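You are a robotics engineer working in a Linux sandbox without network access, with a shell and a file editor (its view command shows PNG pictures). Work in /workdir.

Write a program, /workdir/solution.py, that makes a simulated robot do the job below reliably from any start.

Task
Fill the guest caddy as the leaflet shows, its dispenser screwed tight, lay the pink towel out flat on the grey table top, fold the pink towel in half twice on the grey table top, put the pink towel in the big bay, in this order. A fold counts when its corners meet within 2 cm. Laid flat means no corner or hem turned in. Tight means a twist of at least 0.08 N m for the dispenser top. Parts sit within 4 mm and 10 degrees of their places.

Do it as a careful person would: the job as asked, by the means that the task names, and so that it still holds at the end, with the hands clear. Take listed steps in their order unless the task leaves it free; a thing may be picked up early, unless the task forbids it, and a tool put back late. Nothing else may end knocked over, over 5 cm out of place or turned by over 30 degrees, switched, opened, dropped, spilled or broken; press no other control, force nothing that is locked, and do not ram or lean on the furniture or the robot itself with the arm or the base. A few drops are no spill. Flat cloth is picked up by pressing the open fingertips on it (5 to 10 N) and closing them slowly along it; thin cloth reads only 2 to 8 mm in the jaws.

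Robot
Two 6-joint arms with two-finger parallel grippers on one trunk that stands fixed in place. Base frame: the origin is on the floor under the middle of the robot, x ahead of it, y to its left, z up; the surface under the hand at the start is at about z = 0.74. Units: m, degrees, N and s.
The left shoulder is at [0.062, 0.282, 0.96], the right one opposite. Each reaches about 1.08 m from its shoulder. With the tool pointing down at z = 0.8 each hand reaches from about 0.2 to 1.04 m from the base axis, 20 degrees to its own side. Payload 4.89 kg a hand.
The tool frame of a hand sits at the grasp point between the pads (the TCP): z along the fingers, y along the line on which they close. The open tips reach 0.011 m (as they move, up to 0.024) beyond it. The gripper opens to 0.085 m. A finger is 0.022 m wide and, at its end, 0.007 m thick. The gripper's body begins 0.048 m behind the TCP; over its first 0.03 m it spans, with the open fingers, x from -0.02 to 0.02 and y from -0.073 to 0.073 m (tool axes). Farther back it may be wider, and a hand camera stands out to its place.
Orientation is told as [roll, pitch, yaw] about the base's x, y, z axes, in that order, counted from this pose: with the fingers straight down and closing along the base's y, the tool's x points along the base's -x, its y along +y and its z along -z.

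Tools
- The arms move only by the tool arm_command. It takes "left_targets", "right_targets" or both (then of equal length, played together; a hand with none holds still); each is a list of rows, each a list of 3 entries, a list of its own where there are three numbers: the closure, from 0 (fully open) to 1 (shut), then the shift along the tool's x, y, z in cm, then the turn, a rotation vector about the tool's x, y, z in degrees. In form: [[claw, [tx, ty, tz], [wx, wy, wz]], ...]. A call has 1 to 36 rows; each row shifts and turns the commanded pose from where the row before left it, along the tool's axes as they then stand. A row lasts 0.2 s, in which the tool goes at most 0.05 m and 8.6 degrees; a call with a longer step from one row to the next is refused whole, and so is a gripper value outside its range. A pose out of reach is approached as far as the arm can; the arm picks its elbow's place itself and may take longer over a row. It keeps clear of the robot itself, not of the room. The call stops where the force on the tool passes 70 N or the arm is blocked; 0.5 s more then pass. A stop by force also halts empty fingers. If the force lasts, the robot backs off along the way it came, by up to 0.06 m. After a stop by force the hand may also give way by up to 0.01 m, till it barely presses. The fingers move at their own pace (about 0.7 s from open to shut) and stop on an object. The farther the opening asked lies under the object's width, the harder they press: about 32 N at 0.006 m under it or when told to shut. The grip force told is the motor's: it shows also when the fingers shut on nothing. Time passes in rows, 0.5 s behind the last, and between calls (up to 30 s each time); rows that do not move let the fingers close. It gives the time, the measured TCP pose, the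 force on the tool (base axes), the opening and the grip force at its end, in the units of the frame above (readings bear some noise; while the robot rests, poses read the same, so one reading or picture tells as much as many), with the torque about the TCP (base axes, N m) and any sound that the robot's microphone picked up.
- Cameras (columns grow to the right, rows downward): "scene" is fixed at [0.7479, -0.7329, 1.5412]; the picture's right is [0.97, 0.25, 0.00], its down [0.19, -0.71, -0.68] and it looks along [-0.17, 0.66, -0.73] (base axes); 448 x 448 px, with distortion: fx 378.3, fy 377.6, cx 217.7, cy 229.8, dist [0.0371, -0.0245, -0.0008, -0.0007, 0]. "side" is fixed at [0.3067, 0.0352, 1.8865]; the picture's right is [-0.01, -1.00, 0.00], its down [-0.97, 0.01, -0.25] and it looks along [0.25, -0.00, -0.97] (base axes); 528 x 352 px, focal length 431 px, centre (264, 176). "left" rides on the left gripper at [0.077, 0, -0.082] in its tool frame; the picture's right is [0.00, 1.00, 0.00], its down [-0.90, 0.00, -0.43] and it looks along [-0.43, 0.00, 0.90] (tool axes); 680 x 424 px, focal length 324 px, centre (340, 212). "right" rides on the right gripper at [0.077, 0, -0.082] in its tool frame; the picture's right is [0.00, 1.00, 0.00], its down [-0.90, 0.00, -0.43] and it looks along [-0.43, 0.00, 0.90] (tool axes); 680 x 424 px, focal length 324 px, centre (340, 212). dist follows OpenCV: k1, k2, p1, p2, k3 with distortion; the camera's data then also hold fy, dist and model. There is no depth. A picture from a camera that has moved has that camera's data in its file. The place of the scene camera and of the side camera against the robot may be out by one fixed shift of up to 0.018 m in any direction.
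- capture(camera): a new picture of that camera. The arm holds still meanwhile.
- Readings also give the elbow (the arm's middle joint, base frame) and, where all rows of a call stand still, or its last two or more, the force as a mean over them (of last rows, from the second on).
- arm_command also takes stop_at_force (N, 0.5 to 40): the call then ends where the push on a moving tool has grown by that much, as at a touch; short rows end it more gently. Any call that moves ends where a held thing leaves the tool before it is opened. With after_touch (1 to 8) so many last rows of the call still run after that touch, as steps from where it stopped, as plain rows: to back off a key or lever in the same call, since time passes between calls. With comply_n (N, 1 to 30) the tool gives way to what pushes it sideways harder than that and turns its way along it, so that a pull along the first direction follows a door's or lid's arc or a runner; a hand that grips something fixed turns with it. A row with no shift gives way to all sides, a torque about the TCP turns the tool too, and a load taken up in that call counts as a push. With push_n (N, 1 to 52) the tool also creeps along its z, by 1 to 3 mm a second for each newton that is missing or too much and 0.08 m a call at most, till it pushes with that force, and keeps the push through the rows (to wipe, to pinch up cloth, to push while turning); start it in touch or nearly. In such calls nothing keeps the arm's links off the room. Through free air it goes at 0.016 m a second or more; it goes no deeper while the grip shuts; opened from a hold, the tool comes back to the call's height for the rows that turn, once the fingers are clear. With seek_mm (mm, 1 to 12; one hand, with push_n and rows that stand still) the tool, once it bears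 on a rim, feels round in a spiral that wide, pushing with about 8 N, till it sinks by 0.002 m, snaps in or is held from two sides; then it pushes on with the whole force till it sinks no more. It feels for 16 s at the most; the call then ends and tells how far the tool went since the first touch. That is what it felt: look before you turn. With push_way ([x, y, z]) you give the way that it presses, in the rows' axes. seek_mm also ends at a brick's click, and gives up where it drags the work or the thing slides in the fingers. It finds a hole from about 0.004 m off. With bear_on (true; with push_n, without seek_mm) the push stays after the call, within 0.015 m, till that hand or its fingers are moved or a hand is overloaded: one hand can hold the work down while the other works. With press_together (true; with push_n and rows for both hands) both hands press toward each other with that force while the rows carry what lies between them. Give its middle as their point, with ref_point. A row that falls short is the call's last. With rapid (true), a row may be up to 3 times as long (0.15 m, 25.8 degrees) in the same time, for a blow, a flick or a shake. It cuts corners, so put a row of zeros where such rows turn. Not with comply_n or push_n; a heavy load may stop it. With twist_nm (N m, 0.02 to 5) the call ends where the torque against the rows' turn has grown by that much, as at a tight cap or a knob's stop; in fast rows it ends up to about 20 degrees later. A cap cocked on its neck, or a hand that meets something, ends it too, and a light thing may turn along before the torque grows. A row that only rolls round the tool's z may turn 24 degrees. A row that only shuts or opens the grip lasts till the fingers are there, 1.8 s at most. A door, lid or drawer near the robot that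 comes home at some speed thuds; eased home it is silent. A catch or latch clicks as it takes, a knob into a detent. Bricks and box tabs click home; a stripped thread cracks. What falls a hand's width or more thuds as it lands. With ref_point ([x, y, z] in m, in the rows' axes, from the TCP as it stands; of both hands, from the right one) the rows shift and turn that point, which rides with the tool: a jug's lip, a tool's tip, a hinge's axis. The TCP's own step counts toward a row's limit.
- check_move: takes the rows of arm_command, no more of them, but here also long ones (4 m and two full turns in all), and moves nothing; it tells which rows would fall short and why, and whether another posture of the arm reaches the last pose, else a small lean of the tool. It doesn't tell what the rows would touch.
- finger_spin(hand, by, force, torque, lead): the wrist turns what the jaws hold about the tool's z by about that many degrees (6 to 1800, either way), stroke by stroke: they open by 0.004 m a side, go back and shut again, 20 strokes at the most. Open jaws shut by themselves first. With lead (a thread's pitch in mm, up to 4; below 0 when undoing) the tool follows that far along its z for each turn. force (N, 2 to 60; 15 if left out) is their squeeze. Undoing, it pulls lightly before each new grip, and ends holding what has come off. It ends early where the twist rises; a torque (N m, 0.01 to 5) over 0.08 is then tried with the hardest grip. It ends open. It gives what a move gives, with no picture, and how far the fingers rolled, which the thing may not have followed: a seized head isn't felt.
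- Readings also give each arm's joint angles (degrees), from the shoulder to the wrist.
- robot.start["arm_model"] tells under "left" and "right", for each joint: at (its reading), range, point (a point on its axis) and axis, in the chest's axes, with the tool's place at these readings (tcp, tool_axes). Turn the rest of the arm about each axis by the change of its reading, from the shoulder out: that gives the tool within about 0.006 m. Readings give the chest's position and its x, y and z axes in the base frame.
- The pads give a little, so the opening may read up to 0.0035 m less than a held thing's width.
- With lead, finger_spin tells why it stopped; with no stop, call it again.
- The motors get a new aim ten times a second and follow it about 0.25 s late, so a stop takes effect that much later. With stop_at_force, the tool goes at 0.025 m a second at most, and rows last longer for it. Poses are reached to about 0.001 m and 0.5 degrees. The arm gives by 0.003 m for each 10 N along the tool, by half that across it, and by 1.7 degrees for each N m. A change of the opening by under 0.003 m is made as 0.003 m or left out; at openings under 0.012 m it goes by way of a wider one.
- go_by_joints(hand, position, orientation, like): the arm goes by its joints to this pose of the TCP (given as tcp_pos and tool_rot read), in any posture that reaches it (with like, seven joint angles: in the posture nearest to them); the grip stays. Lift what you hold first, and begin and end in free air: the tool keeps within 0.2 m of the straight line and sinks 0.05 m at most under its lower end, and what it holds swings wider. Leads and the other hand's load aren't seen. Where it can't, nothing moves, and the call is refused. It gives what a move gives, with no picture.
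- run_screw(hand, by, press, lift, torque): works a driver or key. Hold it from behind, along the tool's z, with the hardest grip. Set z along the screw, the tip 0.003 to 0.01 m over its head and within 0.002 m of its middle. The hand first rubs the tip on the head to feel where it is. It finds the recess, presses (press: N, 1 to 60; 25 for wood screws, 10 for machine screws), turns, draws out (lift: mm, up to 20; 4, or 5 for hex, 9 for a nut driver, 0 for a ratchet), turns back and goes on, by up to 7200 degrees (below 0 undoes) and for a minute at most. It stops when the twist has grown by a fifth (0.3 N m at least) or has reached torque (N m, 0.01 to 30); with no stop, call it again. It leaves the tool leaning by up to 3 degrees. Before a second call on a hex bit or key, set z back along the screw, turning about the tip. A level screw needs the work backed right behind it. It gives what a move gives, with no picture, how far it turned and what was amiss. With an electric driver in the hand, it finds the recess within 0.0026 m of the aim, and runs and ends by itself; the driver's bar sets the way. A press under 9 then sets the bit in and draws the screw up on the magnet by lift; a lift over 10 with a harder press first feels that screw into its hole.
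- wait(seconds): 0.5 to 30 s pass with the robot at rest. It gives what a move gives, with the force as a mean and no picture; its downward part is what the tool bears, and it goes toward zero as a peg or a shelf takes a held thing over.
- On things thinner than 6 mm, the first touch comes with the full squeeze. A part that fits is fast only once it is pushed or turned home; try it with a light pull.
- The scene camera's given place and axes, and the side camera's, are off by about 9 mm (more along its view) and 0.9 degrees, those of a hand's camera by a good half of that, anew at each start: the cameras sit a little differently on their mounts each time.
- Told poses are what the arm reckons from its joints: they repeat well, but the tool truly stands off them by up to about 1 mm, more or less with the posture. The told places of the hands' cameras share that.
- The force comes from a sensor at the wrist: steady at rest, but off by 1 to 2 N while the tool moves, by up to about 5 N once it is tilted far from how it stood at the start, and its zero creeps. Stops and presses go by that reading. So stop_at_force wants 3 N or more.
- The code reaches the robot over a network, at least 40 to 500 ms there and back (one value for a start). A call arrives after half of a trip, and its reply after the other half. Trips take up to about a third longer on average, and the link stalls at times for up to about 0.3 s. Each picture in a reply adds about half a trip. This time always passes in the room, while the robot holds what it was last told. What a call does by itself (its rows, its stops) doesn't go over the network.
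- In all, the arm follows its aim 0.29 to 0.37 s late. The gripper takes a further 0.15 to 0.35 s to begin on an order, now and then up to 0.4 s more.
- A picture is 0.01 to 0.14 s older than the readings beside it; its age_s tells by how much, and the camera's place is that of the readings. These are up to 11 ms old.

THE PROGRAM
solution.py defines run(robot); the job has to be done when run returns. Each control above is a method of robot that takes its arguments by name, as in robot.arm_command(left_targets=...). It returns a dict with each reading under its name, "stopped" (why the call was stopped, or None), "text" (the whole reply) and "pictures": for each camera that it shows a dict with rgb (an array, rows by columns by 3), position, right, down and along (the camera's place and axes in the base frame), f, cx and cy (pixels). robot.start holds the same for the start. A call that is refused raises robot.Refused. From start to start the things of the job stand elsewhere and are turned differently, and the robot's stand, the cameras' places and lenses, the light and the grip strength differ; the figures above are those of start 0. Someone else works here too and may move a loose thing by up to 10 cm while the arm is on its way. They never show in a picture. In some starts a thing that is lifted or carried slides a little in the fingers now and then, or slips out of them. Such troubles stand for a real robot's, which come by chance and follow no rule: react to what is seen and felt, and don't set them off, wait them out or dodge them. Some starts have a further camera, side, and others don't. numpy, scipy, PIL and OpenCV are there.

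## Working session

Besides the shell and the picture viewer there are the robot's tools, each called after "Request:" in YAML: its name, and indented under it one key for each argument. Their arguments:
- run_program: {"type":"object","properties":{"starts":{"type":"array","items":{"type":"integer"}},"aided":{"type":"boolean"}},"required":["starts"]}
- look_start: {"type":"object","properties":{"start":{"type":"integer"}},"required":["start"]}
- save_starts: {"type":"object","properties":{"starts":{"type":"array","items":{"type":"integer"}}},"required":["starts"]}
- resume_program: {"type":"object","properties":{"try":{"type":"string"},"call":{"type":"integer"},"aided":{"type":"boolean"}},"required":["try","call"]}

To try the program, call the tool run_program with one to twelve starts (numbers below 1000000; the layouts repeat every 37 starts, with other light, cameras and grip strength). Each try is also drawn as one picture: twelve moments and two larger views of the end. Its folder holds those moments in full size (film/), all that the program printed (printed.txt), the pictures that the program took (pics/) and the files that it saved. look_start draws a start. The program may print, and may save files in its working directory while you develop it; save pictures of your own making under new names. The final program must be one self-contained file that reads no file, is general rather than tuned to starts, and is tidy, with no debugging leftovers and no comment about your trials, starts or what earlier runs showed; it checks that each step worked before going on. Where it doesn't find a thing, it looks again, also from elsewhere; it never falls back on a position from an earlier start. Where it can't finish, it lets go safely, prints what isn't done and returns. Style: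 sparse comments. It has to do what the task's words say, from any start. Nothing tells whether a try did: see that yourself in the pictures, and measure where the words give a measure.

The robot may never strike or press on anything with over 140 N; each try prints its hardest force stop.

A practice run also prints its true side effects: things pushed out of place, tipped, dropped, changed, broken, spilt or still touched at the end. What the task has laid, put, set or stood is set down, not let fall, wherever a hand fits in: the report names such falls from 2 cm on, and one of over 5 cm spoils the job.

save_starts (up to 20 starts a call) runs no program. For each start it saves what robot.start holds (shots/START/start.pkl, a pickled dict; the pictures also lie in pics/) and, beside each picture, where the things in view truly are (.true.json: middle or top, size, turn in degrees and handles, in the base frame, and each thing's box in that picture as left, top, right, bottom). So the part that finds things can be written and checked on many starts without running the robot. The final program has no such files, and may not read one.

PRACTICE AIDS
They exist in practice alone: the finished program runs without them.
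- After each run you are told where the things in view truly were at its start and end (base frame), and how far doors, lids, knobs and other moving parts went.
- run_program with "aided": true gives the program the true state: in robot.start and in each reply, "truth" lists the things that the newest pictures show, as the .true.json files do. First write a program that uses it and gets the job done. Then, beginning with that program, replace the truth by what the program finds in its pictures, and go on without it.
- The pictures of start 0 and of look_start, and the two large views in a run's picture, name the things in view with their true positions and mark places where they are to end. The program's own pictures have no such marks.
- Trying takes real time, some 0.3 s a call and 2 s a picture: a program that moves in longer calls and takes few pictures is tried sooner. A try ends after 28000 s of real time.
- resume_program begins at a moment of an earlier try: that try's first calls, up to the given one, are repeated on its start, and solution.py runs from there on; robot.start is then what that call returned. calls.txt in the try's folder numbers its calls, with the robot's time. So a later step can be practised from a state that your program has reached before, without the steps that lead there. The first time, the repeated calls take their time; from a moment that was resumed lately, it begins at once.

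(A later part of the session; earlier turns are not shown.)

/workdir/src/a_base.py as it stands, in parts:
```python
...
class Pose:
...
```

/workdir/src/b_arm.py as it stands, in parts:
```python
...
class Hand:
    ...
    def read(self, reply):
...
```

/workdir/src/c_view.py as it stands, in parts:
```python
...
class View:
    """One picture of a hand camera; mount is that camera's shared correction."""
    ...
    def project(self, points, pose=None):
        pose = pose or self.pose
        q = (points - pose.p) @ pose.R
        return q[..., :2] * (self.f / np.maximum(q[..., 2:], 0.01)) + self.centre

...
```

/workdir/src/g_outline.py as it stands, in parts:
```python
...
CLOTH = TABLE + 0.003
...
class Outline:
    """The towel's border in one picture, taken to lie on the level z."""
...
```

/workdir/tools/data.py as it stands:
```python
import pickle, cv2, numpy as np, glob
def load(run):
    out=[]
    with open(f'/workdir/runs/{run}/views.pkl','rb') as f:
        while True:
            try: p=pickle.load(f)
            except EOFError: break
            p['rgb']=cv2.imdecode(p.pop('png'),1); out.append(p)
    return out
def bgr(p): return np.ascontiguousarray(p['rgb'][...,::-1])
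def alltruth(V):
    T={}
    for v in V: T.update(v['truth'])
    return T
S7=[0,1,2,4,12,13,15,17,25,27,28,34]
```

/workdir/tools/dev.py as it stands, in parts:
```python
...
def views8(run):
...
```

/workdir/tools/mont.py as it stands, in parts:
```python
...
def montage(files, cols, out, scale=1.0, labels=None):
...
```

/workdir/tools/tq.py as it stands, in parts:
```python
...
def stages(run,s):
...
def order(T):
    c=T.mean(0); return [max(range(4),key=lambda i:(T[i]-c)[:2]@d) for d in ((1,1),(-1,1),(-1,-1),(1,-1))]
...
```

```bash
cd /workdir; cat src/h_towel.py
```

```text
AWAY, LEFT = vec(1, 0, 0), vec(0, 1, 0)
HANG, ZONE = 0.235, 0.47
HEM, ASIDE = 0.008, 0.018


class Bite:
    """A pinch near a tip of the cloth, which lies this way from it.

    At an edge the outer finger starts at the offset and closes inward; with no offset both close on the tip itself.
    The tool may lean about the closing line, and tilt so that the outer finger scoops under a thick edge.
    """

    def __init__(self, tip, way, inward, offset, yaw, opening, layers=1, lean=0, tilt=0):
        self.tip, self.inward, self.offset, self.yaw, self.lean, self.tilt = tip, inward, offset, yaw, lean, tilt
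        self.twist, self.opening, self.layers = yaw - bearing(way), opening, layers

    @property
    def travel(self):
        """The tool's way while it closes."""
        return rot(np.cross(UP, self.inward) * self.tilt) @ self.inward * self.opening / 2 * (self.offset is not None)

    def pose(self, hand):
        height = 0.0035 * self.layers + 0.006 + abs(self.lean) / 6000 - self.travel[2] / 2
        tips = at(self.tip if self.offset is None else self.tip + self.offset + self.travel, TABLE + height)
        R = rot(np.cross(self.inward, UP) * self.tilt) @ rot(self.inward * self.lean) @ tool(self.yaw)
        R = hand.eased(tips + 0.02 * UP, R, self.inward)
        return Pose(tips - R[:, 2] * tip_reach(self.opening), R)

    def carried(self, hand, tips, way):
        """The tool's pose when the cloth leaves the jaws this way."""
        R = rot(way * self.lean) @ tool(bearing(way) + self.twist)
        R = hand.eased(tips - R[:, 2] * tip_reach(0), R)
        return Pose(tips + abs(self.lean) / 6000 * UP - R[:, 2] * tip_reach(0), R)


class Handling(Job):
    """Looking at, pinching and carrying cloth."""

    def tips(self, hand):
        return hand.pose(0, 0, tip_reach(hand.gap))

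    def holds(self, hand):
        return hand.claw > 0.99 and hand.gap > 0.001

    def way(self, hand):
        """The way that the cloth leaves the jaws."""
        return heading(yaw_of(hand.R) - hand.bite.twist)

    def carry(self, *stations, step=0.04):
        """Take hands through stations, each {hand: (finger tips, way that the cloth leaves the jaws)}."""
        paths, last = {h: [] for h in stations[0]}, {h: h.pose for h in stations[0]}
        for station in stations:
            goals = {h: h.bite.carried(h, *place) for h, place in station.items()}
            shares = (0.5, 1) if max(norm(rotvec(last[h].R.T @ q.R)) for h, q in goals.items()) > 40 else (1,)
            for h, q in goals.items():
                paths[h] += [(s.p, s.R) for s in h.sweep(last[h], q, shares)]
            last = goals
        stop = self.body.play(paths, step=step)
        for h in paths: show(self.body, 'carry', h, last[h].p)  #D
        if stop or min(h.gap for h in paths) < 0.001:
            raise Failed(f'the towel was lost or caught ({stop})')

    def raised(self, hands, *heights):
        """Stations straight above the hands."""
        return [{h: (self.tips(h) + z * UP, self.way(h)) for h in hands} for z in heights]

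    def hover(self, goals):
        """Take hands to poses through the free air over the table; an idle hand makes way."""
        for h in self.hands:
            if h not in goals and not self.holds(h) and norm(h.p - self.rest(h).p) > 0.02:
                goals[h] = (self.rest(h), 0.0)
        paths = {}
        for h, (goal, claw) in goals.items():
            level = max(min(h.p[2], goal.p[2]), TABLE + (0.14 if norm((goal.p - h.p)[:2]) > 0.06 else 0))
            crossing = max(h.p[1], goal.p[1]) > self.room.caddy.p[1] - 0.02
            paths[h] = [(at(q.p, max(q.p[2], level, TABLE + 0.23 * (crossing and q.p[1] > self.room.caddy.p[1] - 0.17))), q.R, claw)
                        for q in h.sweep(h.pose, goal, (0, 0.33, 0.67, 1))] + [(goal.p, goal.R)]
        stop = self.body.play(paths) if paths else None
        if stop == 'it fell short':
            stop = [self.body.play({h: paths[h][1:]}) for h in sorted(paths, key=lambda h: h.p[0]) * 2][-1]
        if stop:
            raise Failed(f'the arm stopped on its way ({stop})')

    def outline(self, hand, target, distance, z=CLOTH):
        """Look down on the towel; the target appears just above the fingers."""
        poses = [aimed(at(target, TABLE) + 0.21 * distance * AWAY, tool(0, pitch), distance) for pitch in (16, 6, -4, 26, -14, -24)]
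        self.hover({hand: (next((q for q in poses if hand.reaches(q)), poses[2]), 0.0)})
        outline = Outline(self.look(hand), z)
        towel_log(outline)  #D
        return outline

    def can_pinch(self, hand, bite):
        try:
            pose = bite.pose(hand)
        except Failed:
            return False
        cloud = pose(gripper_cloud(bite.opening))
        return (self.room.clearance(cloud[cloud[:, 2] > TABLE + 0.02]) > 0.002
                and (not self.holds(self.other(hand)) or self.body.apart({hand: pose + 0.06 * UP}) > 0.02))

    def handiest(self, hand, tip, way, later, choices, opening, layers=1):
        """Of the choices (way to close, offset), the best pinch for cloth that is to lie another way later; or None."""
        bites = [Bite(tip, way, inward, offset, bearing(inward) + side, opening, layers) for inward, offset in choices for side in (90, -90)]
        bites.sort(key=lambda b: wrap(b.yaw - hand.swing(tip)) ** 2 + 2 * wrap(bearing(later) + b.twist + 15 * hand.sign) ** 2)
        return next((b for b in bites if self.can_pinch(hand, b)), None)

    def bite(self, hand, corner, later, partner=None):
        """A pinch at a corner. Cloth buckles best along a hem; if possible, that toward a partner corner."""
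        hems = [rz(turn) @ corner.inward for turn in (45, -45)]
        choices = [(a, HEM * a + ASIDE * b) for a, b in (hems, hems[::-1])]
        first = [] if partner is None else [max(choices, key=lambda c: c[0] @ (partner - corner.tip))]
        return (self.handiest(hand, corner.tip, corner.inward, later, first, V['open'])
                or self.handiest(hand, corner.tip, corner.inward, later, choices, V['open']))

    def close(self, bites, press):
        """Shut the pressed fingers slowly; cloth that buckles away from a pad may interrupt that."""
        for _ in range(5):
            shares = np.r_[np.linspace(0, 1, math.ceil(max(h.gap for h in bites) / 0.0052) + 1)[1:], 1, 1]
            stop = self.body.play({h: [(h.p + t * b.travel * h.gap / b.opening, None, claw_for((1 - t) * h.gap)) for t in shares]
                                   for h, b in bites.items()}, push_n=press)
            if stop: log('close', stop[:60], [h.gap for h in bites])  #D
            if 'held thing' not in (stop or ''):
                break
        return stop

    def pinch(self, bites):
        """Press the open finger tips on the cloth and close them along it; returns the hands that missed."""
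        starts = {h: b.pose(h) for h, b in bites.items()}
        press = 7 if max(b.layers for b in bites.values()) == 1 else 10
        self.hover({h: (q + 0.03 * UP, claw_for(bites[h].opening)) for h, q in starts.items()})
        stop = self.body.play({h: [(q.p + 0.008 * UP,), (q.p,)] for h, q in starts.items()}, step=0.012)
        stop = stop or self.body.play({h: [(None,)] * 6 for h in bites}, push_n=press)
        stop = stop or self.close(bites, press)
        for h, b in bites.items():
            h.bite = b
            show(self.body, 'pinch %.0f c%d' % (b.opening * 1000, which(b.tip)), h, starts[h].p); log('  at', h.side[0], self.tips(h) * 1000)  #D
        missed = [h for h, b in bites.items() if stop or not 0.0007 + 0.0015 * b.layers < h.gap < 0.01 + 0.005 * b.layers]
        if missed:
            self.release(missed)
        return missed

    def take(self, bites):
        """Pinch up the cloth; a hand that misses looks again and bites wider."""
        if not all(bites.values()):
            raise Failed('the cloth is out of reach')
        for _ in range(3):
            bites = {h: bites[h] for h in self.pinch(bites)}
            if not bites:
                return
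            for h, b in bites.items():
                b.opening = min(b.opening + 0.009, 0.08)
                if b.offset is not None and b.layers == 1:
                    corners = self.outline(h, b.tip + 0.02 * AWAY, 0.28).corners
                    b.tip = min([c.tip for c in corners if norm(c.tip - b.tip) < 0.04] or [b.tip], key=lambda p: norm(p - b.tip))
                    b.offset = b.offset + 0.003 * b.inward
        raise Failed('the cloth could not be pinched')

    def release(self, hands, press=0, cramped=False):
        """Open by the outer finger, so that the pinched ridge falls flat, and lift off."""
        paths = {}
        for h in hands:
            wider = 0.022 if cramped else h.bite.opening - h.gap
            out = unit(at(h.R[:, 1], 0)) * np.sign(wrap(h.bite.yaw - bearing(h.bite.inward))) * wider / 2
            shares = np.r_[0, 0, 0, 0, np.linspace(0, 1, 9), 1, 1] if press else (0.25, 0.5, 0.75, 1, 1, 1)
            paths[h] = [(h.p + t * out, None, claw_for(h.gap + t * wider) if t else 1.0) for t in shares]
            away = ((1, 0.02), (1, 0.04), (1, 0.06)) if cramped or press else ((1.3, 0.02), (1.35, 0.04), (1.4, 0.06)) if h.bite.offset is not None else ((1.5, 0.004), (1.9, 0.012), (1.9, 0.06))
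            paths[h] += [(h.p + t * out + z * UP,) for t, z in away]
        if press:
            self.body.play({h: p[:-3] for h, p in paths.items()}, push_n=press)
            for h in hands: show(self.body, 'pressed', h)  #D
            paths = {h: p[-3:] for h, p in paths.items()}
        self.body.play(paths, step=0.021)

    def drop(self):
        """Set down what is still held of the towel, drawn out so that a corner shows."""
        held, c = [h for h in self.hands if self.holds(h)], self.centre
        if len(held) == 2:
            self.release([self.right])
        self.hover({})
        if held:
            hand, way = held[0], -held[0].sign * LEFT
            self.carry(*self.raised([hand], 0.03), *[{hand: (c + d * way + z * UP, way)} for d, z in
                                                     ((0.1, 0.36), (0.17, 0.36), (0.14, 0.28), (0.02, 0.15), (-0.13, 0.025))])
            self.release([hand])

    def nudge(self, hand, face, way, shift):
        """Slide a thing along by pushing on its face with the flanks of both fingers."""
        p = face - 0.011 * way + (0.003 + tip_reach(0.085)) * UP
        R = hand.eased(p, tool(bearing(way) % 180), AWAY)
        self.hover({hand: (Pose(p - 0.008 * way + 0.04 * UP, R), 0.0)})
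        self.body.go(hand, (p - 0.008 * way,), step=0.014)
        self.body.go(hand, (p + shift * way,), step=0.005, stop_at_force=25)
        show(self.body, 'nudge', hand)  #D
        moved = (hand.p - p) @ way * way
        self.body.go(hand, (hand.p - 0.006 * way,), (hand.p - 0.006 * way + 0.06 * UP,))
        return moved

    def free_band(self):
        """The levels y between which the table is free of the board and the caddy."""
        return self.room.board(0, 0.085, 0)[1], self.room.caddy(vec(-1, 1)[:, None] * (0.13, 0, 0) - (0, 0.14, 0))[:, 1].min()

    def ease_caddy(self):
        """Where the towel would be cramped, slide the empty caddy aside a little."""
        room, (low, high) = self.room, self.free_band()
        shift = min(ZONE - 0.03 - high + low, 0.035)
        if shift > 0.008:
            room.caddy += self.nudge(self.left, room.caddy(0, 0.0446, FLOOR + 0.005), room.caddy.R[:, 1], shift)

    def make_room(self):
        """Slide the board aside a little and mark out where the towel is to lie."""
        room, (low, high) = self.room, self.free_band()
        shift = min(ZONE - high + low, 0.04)
        if shift > 0.008:
            room.board = Pose(room.board.p + self.nudge(self.right, room.board(0, 0.085, 0), -room.caddy.R[:, 1], shift), room.caddy.R)
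        low, high = self.free_band()
        self.near, self.far = room.caddy.p[0] - 0.18, room.caddy.p[0] + 0.15
        if room.leaflet:
            foot = room.leaflet(np.linspace(-0.21, 0.21, 15)[:, None] * LEFT)
            self.far = min(foot[foot[:, 1] < high + 0.02, 0], default=self.far)
        x = min(self.far - SHORT / 2 - 0.045, max(0.49, (self.near + self.far) / 2))
        self.centre = vec(x, min(max((low + high) / 2, high - ZONE / 2), high - LONG / 2 - 0.016), TABLE)
        log('zone', self.near, self.far, low, high, self.centre, shift)  #D


class Spreading(Handling):
    """Laying the towel out flat."""

    def stretch(self):
        """Draw the hands apart till the cloth between them is taut; returns its length."""
        n = min(34, int((0.49 - norm(self.tips(self.left) - self.tips(self.right))) / 0.007))
        rows = {h.side + '_targets': [[1.0, (h.R.T @ LEFT * h.sign * d).tolist(), [0, 0, 0]] for d in [0.35] * max(n, 1) + [-0.4]] for h in self.hands}
        self.body.call('arm_command', **rows, stop_at_force=3.5, after_touch=1)
        if min(h.gap for h in self.hands) < 0.001:
            raise Failed('the towel slipped')
        return norm(self.tips(self.left) - self.tips(self.right))

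    def lift(self, x, z, ways):
        """Raise the two held corners side by side and pull the cloth between them taut."""
        apart = np.clip(norm(self.tips(self.left) - self.tips(self.right)), 0.26, 0.39)
        self.carry({h: (self.tips(h) + 0.05 * UP - h.sign * 0.005 * LEFT, self.way(h)) for h in self.hands},
                   {h: (vec(x, self.centre[1] + h.sign * apart / 2, z), way) for h, way in zip(self.hands, ways)})
        return self.stretch()

    def drape(self, start, end, hang, ways, low):
        """Lay the hanging cloth down so that it trails from the level x = start to the hands at x = end."""
        s = np.sign(end - start)
        path = [(start, hang + 0.02), (start + s * 0.035, hang - 0.015), (end - s * 0.4 * hang, 0.45 * hang + low),
                (end - s * 0.035, 0.02 + low), (end - s * 0.01, low + 0.002), (end, low)]
        aside = min(0, self.free_band()[1] - 0.03 - self.tips(self.left)[1])
        self.carry(*[{h: (vec(x, self.tips(h)[1] + aside, TABLE + z), way) for h, way in zip(self.hands, ways)} for x, z in path], step=0.025)

    def lay_edge(self, s):
        """With the corners of a long edge in the hands, lift the towel and lay it out; s = 1 lays away from the robot."""
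        ways = [unit(vec(-s, -h.sign, 0)) for h in self.hands]
        start = np.clip(self.centre[0] - s * (SHORT / 2 + 0.07), max(self.near - 0.03, 0.27), self.far)
        length = self.lift(start, TABLE + HANG + 0.05, ways)
        log('edge length', length, [round(wrap(h.bite.twist + bearing(w), 180)) for h, w in zip(self.hands, ways)])  #D
        peek(self)  #D
        self.drape(start, self.centre[0] + s * (SHORT / 2 - 0.035), HANG, ways, 0.008)
        self.release(self.hands, V['press'])

    def let_corner_go(self, hand):
        way = -hand.sign * LEFT
        self.carry({hand: (at(self.tips(hand), TABLE + 0.012) + 0.035 * way, way)})
        self.release([hand])

    def first_corner(self, heap):
        """Pinch a corner that stands out from the heap, with whichever hand suits; returns that hand."""
        options = [(heap.awkwardness(c, heading(55 * h.sign)) + 1.5 * (h is self.right) + sum(0.7 for p in self.bitten if norm(p - c.tip) < 0.03), h, c)
                   for h in self.hands for c in heap.corners + [heap.tip(heading(a)) for a in range(0, 360, 60)]]
        for _, hand, corner in sorted(options, key=lambda o: o[0]):
            bite = self.bite(hand, corner, -hand.sign * LEFT)
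            if bite:
                self.bitten.append(corner.tip)
                self.take({hand: bite})
                return hand
        raise Failed('no corner is within reach')

    def trail(self, hand):
        """Hang the towel from the held corner and drag it till a clean corner trails behind; returns that."""
        way, c = -hand.sign * LEFT, self.centre
        for turn in (0, 45, -45):
            self.hover({})
            self.carry(*self.raised([hand], 0.03, 0.1), {hand: (c + 0.15 * way + 0.51 * UP, rz(turn) @ way)})
            if turn:
                beat = (hand.R.T @ (7.5 * UP - 6 * way))
                self.body.call('arm_command', **{hand.side + '_targets': [[1.0, (beat * s).tolist(), [0, 0, 0]] for s in (1, -1, 0) * 3 + (0,)]}, rapid=True)
            self.carry(*[{hand: (c + way * d + z * UP, rz(turn) @ way)} for d, z in ((0.13, 0.46), (0.07, 0.41), (-0.1, 0.34), (-0.27, 0.27))])
            outline = self.outline(self.other(hand), c + 0.06 * way, 0.36)
            last = outline.tip(way)
            log('last', norm(last.tip - self.tips(hand)))  #D
            if norm(last.tip - self.tips(hand)) < 0.335:
                raise Failed('what is held is no corner')
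            corners = [q for q in outline.corners if (last.tip - q.tip) @ way < 0.09 and (q.tip - self.tips(hand)) @ way > 0.19]
            corner = min(corners + [last], key=lambda q: q.fault + (last.tip - q.tip) @ way / 0.2 + angle(q.inward, -way) / 200)
            log('trailing', corner.tip, corner.fault, norm(corner.tip - self.tips(hand)))  #D
            if corner.fault < 1.15:
                break
        return corner

    def open_out(self, heap):
        """From any corner: get hold of a long edge, if need be by way of a diagonal, and lay that out."""
        hand, c, ways = self.first_corner(heap), self.centre, (-LEFT, LEFT)
        other, corner = self.other(hand), self.trail(hand)
        self.take({other: self.bite(other, corner, hand.sign * LEFT)})
        s = np.sign(np.cross(self.tips(hand) - corner.tip, corner.inward)[2]) * hand.sign
        length = self.lift(c[0], TABLE + 0.28, ways)
        log('diagonal', length, s)  #D
        peek(self)  #D
        if length < 0.398:
            return self.lay_edge(s)
        start = min(self.far - 0.035, c[0] + 0.15)
        self.drape(start, start - 0.25, 0.21, ways, 0.045)
        self.take_flap(vec(start - 0.11, c[1], 0))

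    def take_flap(self, flaps):
        """Of the towel doubled along its diagonal, take the upper flap by its long edge and lay it out."""
        hand = self.left
        self.let_corner_go(hand)
        outline = self.outline(hand, flaps + 0.07 * LEFT - 0.03 * AWAY, 0.38)
        if outline.right_flap_on_top():
            log('right flap')  #D
            corner = self.outline(hand, flaps + (-0.09, 0.16, 0), 0.3).tip(heading(115))
            self.take({hand: self.bite(hand, corner, unit(vec(-1, -1, 0)), corner.tip + heading(-70))})
            hand = self.right
            self.let_corner_go(hand)
            outline = self.outline(hand, flaps - 0.05 * LEFT, 0.33)
        held = self.tips(self.other(hand))
        tips = [c for c in outline.corners if c.inward[0] < -0.6 and c.fault < 3] or [outline.tip(heading(18 * hand.sign))]
        corner = min(tips, key=lambda c: abs(norm(c.tip - held) - 0.36))
        self.take({hand: self.bite(hand, corner, unit(vec(-1, -hand.sign, 0)), held)})
        self.lay_edge(1)

    def take_long_edge(self, outline, last):
        """Pinch two corners that bound a long edge, rather not that held last; returns which way to lay it, or 0."""
        pairs, slack = [], 1.8 if outline.share > 0.75 else 1
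        for a in outline.corners:
            for b in outline.corners:
                along = a.tip - b.tip
                off = abs(angle(a.inward, -along) - 45) + abs(angle(b.inward, along) - 45)
                if (along[1] > 0.25 and abs(norm(along) - LONG) < 0.023 * slack and max(a.fault, b.fault) < 1.4 * slack and off < 28 * slack
                        and np.cross(along, a.inward)[2] * np.cross(along, b.inward)[2] > 0):
                    pairs.append((a.fault + b.fault + off / 20 + abs(norm(along) - LONG) / 0.01 + 1.5 * last * -a.inward[0], a, b))
        for _, a, b in sorted(pairs, key=lambda p: p[0]):
            s = np.sign(np.cross(a.tip - b.tip, a.inward)[2])
            bites = {h: self.bite(h, c, vec(-s, -h.sign, 0), d.tip) for h, c, d in zip(self.hands, (a, b), (b, a))}
            if all(bites.values()):
                self.take(bites)
                return s
        return 0

    def spread(self):
        """Work on the towel till it lies flat; returns its outline."""
        self.bitten, s = [], 0
        for _ in range(14):
            try:
                outline = self.outline(self.right, self.centre, 0.52)
                if outline.is_flat():
                    return outline
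                if NOW[0] > V.get('limit', 1e9): break  #D
                s = outline.share > 0.55 and self.take_long_edge(outline, s)
                self.lay_edge(s) if s else self.open_out(outline)
            except Failed as trouble:
                print(f'towel: {trouble}')
                log('FAILED', trouble)  #D
                self.drop()
        raise Failed('the towel could not be laid flat')
```

```bash
cd /workdir; cat tools/dev.py; cat tools/tq3.py; cat tools/tc.py; ls runs | tail -30; ls tools
```

```text
import sys; sys.path.insert(0,'/workdir/tools')
from data import *; from mont import montage; import time
import glob as _g, os; os.chdir('/workdir')
for _file in sorted(_g.glob("/workdir/src/[a-w]_*.py")): exec(compile(open(_file).read(),_file,"exec"))
def mkviews(V,mounts=None):
    mounts=mounts or {s:{'fix':Pose([0,0,0]),'known':False} for s in('left','right')}
    out=[]
    for p in V:
        if 'tool' not in p: continue
        v=View(p,mounts[p['cam']],Pose(p['tool'][0],p['tool'][1]),p['tool'][2]); v.raw=p; v.tag=p['tag']; v.cam=p['cam']; out.append(v)
    return out,mounts
def draw(v,items,s=2,centre=None,r=90,matches=False):
    im=bgr(v.raw).copy(); im[v.clear==0]=im[v.clear==0]//2+np.uint8([60,0,0])
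    im=cv2.resize(im,None,fx=s,fy=s,interpolation=cv2.INTER_CUBIC)
    for sh,po in items:
        P,uv,n,k=sh.edges(v,po)
        for u,kk in zip(uv,k): cv2.circle(im,tuple(((u+0.5)*s*8-4).astype(int)),8,(0,0,255) if kk==2 else (255,0,0),-1,cv2.LINE_AA,3)
    if centre is not None:
        u=(v.project(centre)+.5)*s; im=cv2.getRectSubPix(im,(2*r*s,2*r*s),(float(u[0]),float(u[1])))
    return im
def fitdims(make,d0,cases,reaches=(3,2,2),free=None):
    """cases: list of (pose, views); make(d)->Shape; estimates dims with poses fixed"""
    d=np.array(d0,float)
    for reach in reaches:
        sh=make(d); Js=[];rs=[];ws=[]
        alts=[make(d+0.0002*e) for e in np.eye(len(d))]
        for po,views in cases:
            for v in views:
                m=match_edges(sh,po,v,reach)
                if not m: continue
                P,uv,n,k=sh.edges(v,po); J=[]
                for a in alts:
                    P2,uv2,n2,k2=a.edges(v,po)
                    if len(P2)==0: J.append(np.zeros(len(P))); continue
                    D=np.linalg.norm(P[:,None]-P2[None],axis=2)+(k[:,None]!=k2[None])*1+(n@n2.T<0.95)*1; j=D.argmin(1)
                    J.append(np.clip(((uv2[j]-uv)*(n+n2[j])/2).sum(1)*(D.min(1)<sh.spacing),-1,1))
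                Js.append(np.array(J).T); rs.append(m[4]); ws.append(m[3])
        J=np.vstack(Js); r=np.concatenate(rs); w0=np.concatenate(ws); dx=np.zeros(len(d))
        for _ in range(6):
            w=w0/(1+((r-J@dx)/(0.4*reach))**2)**2
            dx=np.linalg.solve(J.T@(J*w[:,None])+0.05*np.eye(len(d)),J.T@(w*r))
        d=d+dx*0.0002
    return d
def cal7(s,tags=None):
    MM=pickle.load(open('/workdir/v/mounts7.pkl','rb'))[s]
    M={k:{'fix':Pose(m[0],m[1]),'known':True,'grey':m[2]} for k,m in MM.items()}
    raw=load(f'007_start{s}'); T=alltruth(raw)
    return mkviews([p for p in raw if tags is None or p['tag'] in tags],M)[0],T
NAMES={'bottle':'square dispenser bottle','jar':'round guest jar','lid':'wooden jar lid','holder':'oblong soap holder','soap':'yellow guest soap','pump':'dispenser top','board':'guest set board'}

def views8(run):
    out=[]; M={}
    for p in load(run):
        m={'fix':Pose(p['fix'][0],p['fix'][1]),'known':True}
        if p['fix'][2] is not None: m['grey']=p['fix'][2]
        M[p['cam']]=M.get(p['cam']) or m
        if norm(p['fix'][0])>0 and norm(M[p['cam']]['fix'].p)==0: M[p['cam']]['fix']=m['fix']
        out.append(p)
    return mkviews(out,M)[0]
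def room_of(v):
    r=Room(); P={k:Pose(*q) for k,q in v.raw['parts'].items()}
    r.caddy,r.board,r.leaflet=(P.pop(k,None) for k in('caddy','board','leaflet')); r.parts=P; return r
import sys; sys.path.insert(0,'/workdir/tools')
from tq import *
for s in sys.argv[2:]:
    S=[a for a in stages(sys.argv[1],s) if 'after' in a]
    if not S: continue
    fl,nl,nr,fr=order(S[0]['before']); L1,L2,L3,L4=nl,nr,fr,fl
    a=S[0]; H,P,A=a['peek'][0],a['peek'][-1],a['after']
    print(s.ljust(4),'f1 hang %3d %3d laid %3d %3d rel (%d,%d) (%d,%d) bottom moved %d %d'%(H[fr,2]-H[fl,2],H[nr,2]-H[nl,2],(P[fl]-P[fr])[1],(P[nl]-P[nr])[1],*(A[fl]-A[fr])[:2],*(A[nl]-A[nr])[:2],(A-P)[fr,1],(A-P)[nr,1]))
    for a in S[1:]:
        H,A=a['peek'][0],a['after']
        if A[L2,1]>S[0]['after'][L2,1]+60: A=A[:,[1,0,2]]*(-1,1,1)
        D=np.linalg.norm((A[:,None]-A[None])[...,:2],axis=2)
        print('       gaps',str(a['carry'][2:4]).ljust(13),'hang',' '.join('%3d'%(H[L2,2]-H[i,2]) for i in (L1,L3,L4)),' res',' '.join('(%3d,%3d)'%tuple((A[i]-A[L2])[:2]) for i in (L1,L3,L4)),'sum %3d'%(A[L2,0]+A[L3,0]-A[L1,0]-A[L4,0]),'adj %2d max %d'%(max(D[L1,L2],D[L2,L3],D[L3,L4],D[L4,L1]),D.max()))
# crops around the towel: python tools/tc.py COLS SIZE ZOOM run:tags ...
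import sys
__name__='x'; exec(open('/workdir/tools/t_outline.py').read())
ims=[];lab=[]
n=int(sys.argv[2]); z=float(sys.argv[3])
for a in sys.argv[4:]:
    run,_,sel=a.partition(':'); V=views8(run)
    tags=eval('['+sel+']'); last=V[-1].tag
    tags=[t if t>=0 else last+1+t for t in tags]
    for v in [v for v in V if v.tag in tags]:
        im=bgr(v.raw).copy()
        t=v.raw['truth'].get('pink towel')
        try: u=v.project(Outline(v).middle)
        except Failed: u=(340,212)
        im=cv2.resize(cv2.getRectSubPix(im,(n,n),(float(u[0]),float(u[1]))),None,fx=z,fy=z,interpolation=cv2.INTER_CUBIC)
        if t:
            for k,p in enumerate(v.project(np.array(t['own_corners']))): cv2.circle(im,tuple(((p-u+n/2)*z).round().astype(int)),2,(0,255,255),1)
        ims.append(im); lab.append('%s %d'%(run[9:],v.tag))
montage(ims,int(sys.argv[1]),'v/m.png',1,lab)
024_start33
024_start53
024_start54
024_start70
024_start90
024_start91
025_start107
025_start128
025_start16
025_start165
025_start17
025_start202
025_start33
025_start53
025_start54
025_start70
025_start90
025_start91
026_start107
026_start128
026_start16
026_start165
026_start17
026_start202
026_start33
026_start53
026_start54
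026_start70
026_start90
026_start91
build.sh
data.py
dev.py
k.sh
mock.py
mont.py
pinches.py
revive.py
startsmap.py
t_caddy.py
t_corner.py
t_corner2.py
t_dims.py
t_find.py
t_miss.py
t_outline.py
t_p.py
t_parts.py
t_plan.py
t_pump.py
tc.py
tf.py
tl.sh
tp.py
tq.py
tq2.py
tq3.py
tr.py
tv.py
```

```bash
cd /workdir; python tools/tq3.py 025 17 54 91 128 165 202 16 53 90 33 70 107; echo; python tools/tq3.py 026 17 54 91 128 165 202 16 53 90 33 70 107; cat tools/tq.py; cat tools/t_outline.py; cat tools/data.py
```

```text
17   f1 hang   1   0 laid  11  11 rel (-3,11) (-5,11) bottom moved -6 -4
       gaps [9.2, 8.4]    hang -11   0 -14  res (-22, 12) (  1,  2) (-14, 11) sum  37 adj 25 max 25
       gaps [11.5, 8.4]   hang -13  -3 -27  res (-18, 15) (  3, -4) ( -9,  4) sum  30 adj 23 max 28
54   f1 hang   0   0 laid  10   7 rel (-4,11) (-5,8) bottom moved 0 0
       gaps [7.7, 7.9]    hang  -9   3 -17  res (-22, 13) (  3,  2) (-17, 14) sum  42 adj 25 max 27
       gaps [8.9, 10.1]   hang  10   0 -28  res (  0,  2) (  4, -1) (-12,  9) sum  16 adj 18 max 18
91   f1 hang   0   1 laid   8   9 rel (2,8) (-2,8) bottom moved -7 -4
       gaps [8.3, 8.3]    hang  -7   4  -7  res (-25, 10) (  7,  0) (  4,  7) sum  28 adj 29 max 33
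       gaps [8.9, 9.6]    hang  -8  -1 -15  res (-19, 10) (  3, -3) (  1,  2) sum  21 adj 21 max 25
128  f1 hang   1   1 laid  11   9 rel (-5,12) (-8,9) bottom moved 0 0
165  f1 hang  -4  -3 laid   4  12 rel (-3,5) (-3,3) bottom moved -5 -11
       gaps [7.6, 8.1]    hang -12   3 -13  res (-25,  6) (  5,  2) ( -7,  5) sum  37 adj 25 max 30
       gaps [9.2, 8.4]    hang  -5  -4 -28  res (-13,  1) (  1,  3) ( -9,  2) sum  23 adj 13 max 14
202  f1 hang   2   1 laid  13   8 rel (-5,14) (-8,7) bottom moved 0 1
       gaps [7.6, 8.4]    hang -12   2 -18  res (-22, 11) (  6,  4) ( -3, 12) sum  31 adj 24 max 28
       gaps [10.0, 10.8]  hang  -1  -1 -23  res ( -5, 15) (  3,  3) ( -9,  9) sum  17 adj 15 max 15
16   f1 hang   0   0 laid  15  10 rel (-3,16) (-4,10) bottom moved -6 -5
       gaps [8.7, 8.4]    hang -10   1 -21  res (-19, 11) (  1,  2) (-16, 17) sum  36 adj 22 max 23
       gaps [9.5, 11.8]   hang  14  -3 -26  res (  3,  5) (  4, -4) ( -8,  6) sum   9 adj 15 max 15
90   f1 hang  -2   4 laid   8   9 rel (-3,8) (-5,9) bottom moved -2 -4
       gaps [8.8, 8.5]    hang  -8   4  -6  res (-26, 11) (  6,  2) (  2,  5) sum  30 adj 28 max 33
       gaps [9.5, 8.5]    hang  -5   2 -18  res (-14, 11) (  6,  2) ( -5,  5) sum  25 adj 17 max 21
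33   f1 hang  -1   0 laid  10   8 rel (-3,11) (-2,7) bottom moved 0 1
       gaps [9.1, 7.9]    hang -11   1  -9  res (-28,  9) (  4, -2) (-13,  8) sum  45 adj 29 max 33
       gaps [9.1, 9.1]    hang  -6 -12 -31  res ( -9,  3) (  0, -1) (-11,  9) sum  20 adj 14 max 14
70   f1 hang  -1  -1 laid  13   7 rel (1,13) (0,7) bottom moved -5 -8
       gaps [7.6, 9.2]    hang -14   0 -12  res (-35, 13) (  8, -4) ( -1,  7) sum  44 adj 37 max 46
       gaps [11.2, 10.0]  hang  -8  -1 -25  res (-19, 12) (  4, -2) (-10,  6) sum  33 adj 22 max 26
107  f1 hang  -1   0 laid   5  15 rel (1,5) (3,15) bottom moved 0 0
       gaps [7.4, 7.4]    hang -12  -3 -14  res (-29, 16) (  4,  4) (  2, 12) sum  31 adj 33 max 35
       gaps [9.0, 9.4]    hang -10  -2 -25  res (-20, 13) (  4, -1) (-10,  7) sum  34 adj 23 max 27

17   f1 hang  -1   1 laid   9  15 rel (1,10) (0,14) bottom moved -23 -22
       gaps [9.2, 8.0]    hang -12   3  -7  res (-32, 17) (  5,  3) ( -3, 11) sum  40 adj 36 max 39
       gaps [10.7, 10.7]  hang  -5  -3 -14  res (-12, 18) (  2,  6) ( -3, 13) sum  17 adj 21 max 21
       gaps [9.7, 10.7]   hang  -6 -17 -36  res (-13, 19) ( -8, 12) (-21, 25) sum  26 adj 23 max 32
       gaps [9.2, 10.7]   hang  -2 -18 -38  res ( -7, 19) (-10, 13) (-24, 21) sum  21 adj 20 max 31
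54   f1 hang   0   3 laid  14  10 rel (-5,14) (-7,9) bottom moved -23 -22
       gaps [4.3, 7.9]    hang -30   0 -27  res ( 18, 74) ( 95,-29) ( 40, 61) sum  37 adj 105 max 128
       gaps [6.5, 10.1]   hang -70   3 -70  res (-31,113) ( 67,-31) ( -7,104) sum 105 adj 153 max 174
       gaps [6.0, 10.8]   hang -59   8 -71  res (-53,128) ( 32,-16) (-47,126) sum 132 adj 162 max 167
       gaps [7.2, 6.0]    hang -95   0 -105  res (-90,143) (  3,-43) (-95,132) sum 188 adj 200 max 207
128  f1 hang   0   1 laid  16  10 rel (-4,15) (-7,10) bottom moved -22 -23
       gaps [4.8, 8.7]    hang -24   2 -27  res (-35, 24) (  8,  1) (-16, 22) sum  59 adj 42 max 48
       gaps [13.6, 12.4]  hang -16  -1 -31  res (-23, 18) (  2,  3) (-20, 20) sum  45 adj 29 max 29
       gaps [12.4, 10.8]  hang -22   1 -21  res (-29, 20) (  7, -5) ( -9,  7) sum  45 adj 35 max 43
       gaps [9.7, 11.3]   hang  10  -5 -27  res (  0,  6) (  3,-11) (-12, -1) sum  15 adj 18 max 18
165  f1 hang   0  -2 laid  18  12 rel (3,18) (0,12) bottom moved -23 -23
       gaps [8.7, 6.7]    hang  -8  -4 -14  res (-20, 15) (  4,  0) ( -3, 12) sum  27 adj 25 max 28
       gaps [8.4, 9.2]    hang  -4  -6 -27  res (-12, 13) (  9, -3) ( -6, 16) sum  27 adj 24 max 26
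       gaps [11.2, 10.9]  hang  -4  -3 -21  res (-12, 18) (  3,  0) (-11, 21) sum  26 adj 25 max 25
       gaps [8.4, 12.9]   hang  12  -9 -26  res (  3,  8) (  0,  6) ( -9, 22) sum   6 adj 18 max 23
202  f1 hang   2   1 laid  17  11 rel (-5,16) (-8,12) bottom moved -6 -6
       gaps [6.4, 8.0]    hang -24   2 -23  res ( 15, 79) (103,-20) ( 31, 66) sum  57 adj 112 max 132
       gaps [6.4, 12.8]   hang -57   7 -63  res (  9,112) ( 84, -1) ( 15,105) sum  60 adj 126 max 135
       gaps [6.8, 5.2]    hang -75  -1 -87  res (-35,156) ( 50,-26) (-30,155) sum 115 adj 197 max 200
       gaps [5.2, 8.4]    hang -57   7 -54  res (-98,198) (  5, -9) (-48,196) sum 151 adj 220 max 231
16   f1 hang   2   0 laid  13   7 rel (-3,12) (-5,7) bottom moved -22 -19
       gaps [8.7, 8.4]    hang  -9   3 -16  res (-25, 10) (  5,  2) (-15, 15) sum  45 adj 26 max 31
       gaps [9.1, 10.6]   hang   1  -5 -27  res ( -8,  7) (  2,  5) (-13, 17) sum  23 adj 19 max 21
       gaps [13.3, 12.9]  hang  -6   0 -21  res (-15, 16) (  5,  3) (-10, 15) sum  30 adj 21 max 23
       gaps [9.1, 9.5]    hang   9  -3 -24  res ( -3,  4) (  2, -2) (-10,  8) sum  15 adj 15 max 15
53   f1 hang   0  -2 laid  14   9 rel (1,12) (-3,9) bottom moved -22 -23
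       gaps [9.4, 8.6]    hang -10  -3 -21  res (-25, 13) (  2, -2) (-16, 11) sum  43 adj 28 max 30
       gaps [9.7, 10.1]   hang  -8  -2 -26  res (-21, 12) (  4, -5) (-12,  8) sum  37 adj 24 max 30
       gaps [10.1, 11.7]  hang -16  -4 -25  res (-20, 13) (  2, -4) (-14,  6) sum  36 adj 23 max 27
       gaps [8.6, 8.2]    hang   8  -7 -30  res (  0,  5) (  5, -6) (-10,  3) sum  15 adj 17 max 17
90   f1 hang   0   1 laid  15   5 rel (-5,15) (-8,6) bottom moved -6 -5
       gaps [9.2, 8.5]    hang  -7   1 -17  res (-19,  8) (  3, -1) ( -8,  8) sum  30 adj 20 max 23
       gaps [15.6, 9.9]   hang -13  -4 -22  res (-24, 15) (  4,  0) ( -9, 10) sum  37 adj 28 max 31
       gaps [9.2, 9.9]    hang   3  -1 -22  res ( -2,  4) (  5, -5) (-10,  6) sum  17 adj 18 max 18
       gaps [8.8, 8.2]    hang  10  -5 -29  res ( -1,  3) (  4,-12) (-10, -4) sum  15 adj 16 max 16
33   f1 hang  -2  -2 laid   9   9 rel (1,8) (1,9) bottom moved -26 1
       gaps [4.8, 7.2]    hang -27  -2 -33  res ( 59,122) (133, 52) ( 62,119) sum  12 adj 142 max 142
70   f1 hang   1   1 laid  11   8 rel (-5,10) (-8,7) bottom moved -22 -22
       gaps [10.0, 8.8]   hang  -6   5 -10  res (-20, 12) (  5,  2) ( -9, 11) sum  34 adj 23 max 26
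       gaps [12.8, 11.2]  hang   8   0 -23  res ( -4,  4) (  5,  0) (-11,  9) sum  20 adj 18 max 18
       gaps [17.2, 12.4]  hang  22  -2 -24  res ( 12, -3) (  3,  2) (-14, 14) sum   5 adj 31 max 31
       gaps [12.4, 13.6]  hang  41  -8 -34  res ( 32,-12) (  1,  2) (-13, 11) sum -18 adj 50 max 50
107  f1 hang  -1  -1 laid   7   9 rel (0,7) (0,8) bottom moved -9 -5
       gaps [9.4, 8.2]    hang  -9   2 -14  res (-23,  7) (  6,  1) ( -6,  8) sum  35 adj 24 max 29
       gaps [9.7, 10.5]   hang -11  -2 -22  res (-19, 11) (  3, -3) (-12,  4) sum  34 adj 21 max 26
       gaps [9.4, 8.6]    hang   7  -3 -25  res ( -9,  2) (  7,-10) (-10, -2) sum  26 adj 18 max 20
       gaps [10.1, 9.4]   hang  18  -5 -27  res ( 16,  3) (  5, -9) (-10, -5) sum  -1 adj 27 max 27
import sys,re,numpy as np
# per-stage analysis of folds
def stages(run,s):
    L=open(f'/workdir/runs/{run}_start{s}/log.txt').read().split('\n')
    k=[i for i,l in enumerate(L) if 'FLAT' in l]
    if not k: return []
    out=[]; T=None; cur=None
    for l in L[k[0]-1:]:
        m=re.search(r'  (T\w*) (\[\[.*?\]\])',l)
        if m:
            X=np.array(eval(m[2]))*1000; X[:,2]-=740
            if m[1]=='T':
                T=X
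                if cur is not None and len(cur['peek'])>=2 and 'after' not in cur: cur['after']=X
            elif cur is not None: cur['peek'].append(X)
        if ' pair ' in l: cur=dict(before=T,at={},peek=[],gap={},carry=[]); out.append(cur)
        m=re.search(r'  at (\w) (\S+)',l)
        if m and cur is not None: cur['at'][m[1]]=np.array(eval(m[2]))
        m=re.search(r'pinch \S+ \S+ (\w) .*gap (\S+)',l)
        if m and cur is not None: cur['gap'][m[1]]=float(m[2])
        m=re.search(r'carry (\w) .*gap (\S+)',l)
        if m and cur is not None: cur['carry'].append(float(m[2]))
    return out
def order(T):
    c=T.mean(0); return [max(range(4),key=lambda i:(T[i]-c)[:2]@d) for d in ((1,1),(-1,1),(-1,-1),(1,-1))]
if __name__=='__main__':
  for s in sys.argv[2:]:
    S=stages(sys.argv[1],s)
    if not S or 'after' not in S[0]: continue
    a=S[0]; fl,nl,nr,fr=order(a['before']); T=a['before']; txt=[]
    for name,(p,q) in (('far',(fl,fr)),('near',(nl,nr))):
        mid=(T[p]+T[q])/2; d=(T[p]-T[q])[:2]; n=np.linalg.norm(d)
        at=min(a['at'].items(),key=lambda x:np.linalg.norm((x[1]-mid)[:2])) if a['at'] else ('?',mid)
        H=a['peek'][0]; A=a['after']
        txt.append('%s len %d %s off %5.1f hang %3d res (%3d,%3d)'%(name,n,at[0],(at[1]-mid)[:2]@d/n,H[q,2]-H[p,2],*(A[p]-A[q])[:2]))
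    print(s.ljust(4),' | '.join(txt))
exec(open('/workdir/tools/dev.py').read())
def draw_outline(v,o,s=1):
    im=bgr(v.raw).copy()
    for u,r in zip(v.project(o.points),o.real): cv2.circle(im,tuple(u.round().astype(int)),0,(0,255,0) if r else (255,0,0),-1)
    for c in o.corners:
        a,b=v.project(np.array([c.tip,c.tip+0.03*c.inward])).round().astype(int)
        cv2.line(im,tuple(a),tuple(b),(255,0,0),1); cv2.putText(im,'%.1f'%c.fault,tuple(a),0,0.5,(0,0,0),1)
    t=v.raw['truth'].get('pink towel')
    if t:
        for k,u in enumerate(v.project(np.array(t['own_corners']))): cv2.circle(im,tuple(u.round().astype(int)),3,(0,255,255),1)
    return im
if __name__=='__main__':
    ims=[]
    for s in S7:
        V,T=cal7(s,['over','sur','cal'])
        best=None
        for v in V:
            try: o=Outline(v)
            except Failed: continue
            q=o.real.mean()*unit(v.eye-o.middle)[2]
            if not best or q>best[0]: best=(q,v,o)
        _,v,o=best; im=draw_outline(v,o); u=v.project(o.middle)
        ims.append(cv2.getRectSubPix(im,(300,300),(float(u[0]),float(u[1]))))
        c=o.freest()
        print(s,'%.2f'%c.fault,np.round(np.linalg.norm((np.array(T['pink towel']['own_corners'])-c.tip)[:,:2],axis=1),3))
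    montage(ims,6,'v/m.png')
import pickle, cv2, numpy as np, glob
def load(run):
    out=[]
    with open(f'/workdir/runs/{run}/views.pkl','rb') as f:
        while True:
            try: p=pickle.load(f)
            except EOFError: break
            p['rgb']=cv2.imdecode(p.pop('png'),1); out.append(p)
    return out
def bgr(p): return np.ascontiguousarray(p['rgb'][...,::-1])
def alltruth(V):
    T={}
    for v in V: T.update(v['truth'])
    return T
S7=[0,1,2,4,12,13,15,17,25,27,28,34]
```

```bash
cd /workdir; cat > tools/t_pk.py <<'E'
import sys,pickle
__name__='x'; exec(open('/workdir/tools/t_outline.py').read())
from tq import *
out=[]
for run in ('023','024','025','026'):
  for s in (17,54,91,128,165,202,16,53,90,33,70,107):
    try: V=views8(f'{run}_start{s}'); S=[a for a in stages(run,s) if 'after' in a]
    except Exception as e: continue
    if len(S)<2: continue
    fl,nl,nr,fr=order(S[0]['before']); idx=[nl,nr,fr,fl]
    for v in V:
        t=v.raw['truth'].get('pink towel')
        if not t or v.cam!='right': continue
        T=np.array(t['own_corners'])[idx]
        if np.ptp(T[:,:2],axis=0).max()<0.06 and T[:,2].max()<0.79:
            try: o=Outline(v,CLOTH+0.008)
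            except Failed: continue
            if 0.2<o.share<0.4:
                v.maps={}; raw=dict(v.raw); raw['fix']=(v.mount['fix'].p,v.mount['fix'].R,v.mount['grey'])
                out.append((f'{run}_{s}_{v.tag}',raw,T))
pickle.dump(out,open('v/packets.pkl','wb')); print(len(out),[o[0] for o in out])
E
python tools/t_pk.py
cat > tools/t_pk2.py <<'E'
import sys,pickle
__name__='x'; exec(open('/workdir/tools/t_outline.py').read())
PK=[]
for name,raw,T in pickle.load(open('v/packets.pkl','rb')):
    v=View(raw,{'fix':Pose(*raw['fix'][:2]),'known':True,'grey':raw['fix'][2]},Pose(*raw['tool'][:2]),raw['tool'][2]); v.raw=raw
    PK.append((name,v,T))
E
cat > /tmp/a.py <<'E'
exec(open('/workdir/tools/t_pk2.py').read())
ims=[];lab=[]
for name,v,T in [p for p in PK if p[0].startswith('026')][:20]:
    u=v.project(T[1]+(-0.01,-0.02,0)); n=80; z=3
    im=cv2.resize(cv2.getRectSubPix(bgr(v.raw),(n,n),(float(u[0]),float(u[1]))),None,fx=z,fy=z,interpolation=cv2.INTER_CUBIC)
    for k,p in enumerate(v.project(T)): cv2.circle(im,tuple(((p-u+n/2)*z).round().astype(int)),2,[(0,255,255),(0,255,0),(255,0,0),(0,0,0)][k],1)
    ims.append(im); lab.append(name[4:]+' %d'%((T[0]-T[1])[0]*1000))
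montage(ims,5,'v/m.png',1,lab)
print(PK[-1][1].eye, PK[-1][2])
E
python /tmp/a.py
```

```text
52 ['023_17_16', '023_54_14', '023_91_14', '023_128_15', '023_165_13', '023_202_14', '023_16_13', '023_90_14', '023_107_15', '024_17_15', '024_54_14', '024_91_13', '024_165_14', '024_202_13', '024_16_14', '024_53_13', '024_90_14', '024_90_16', '025_17_15', '025_54_14', '025_91_14', '025_165_15', '025_202_13', '025_16_13', '025_90_15', '025_33_14', '025_70_14', '025_107_14', '026_17_15', '026_17_16', '026_17_17', '026_128_13', '026_128_14', '026_128_15', '026_165_16', '026_165_17', '026_165_18', '026_16_15', '026_16_16', '026_16_17', '026_53_15', '026_53_16', '026_53_17', '026_90_13', '026_90_14', '026_90_15', '026_70_13', '026_70_14', '026_70_15', '026_107_14', '026_107_15', '026_107_16']
[ 0.64203526 -0.08427166  1.09606423] [[0.666 0.024 0.744]
 [0.675 0.022 0.752]
 [0.682 0.012 0.754]
 [0.665 0.02  0.762]]
```

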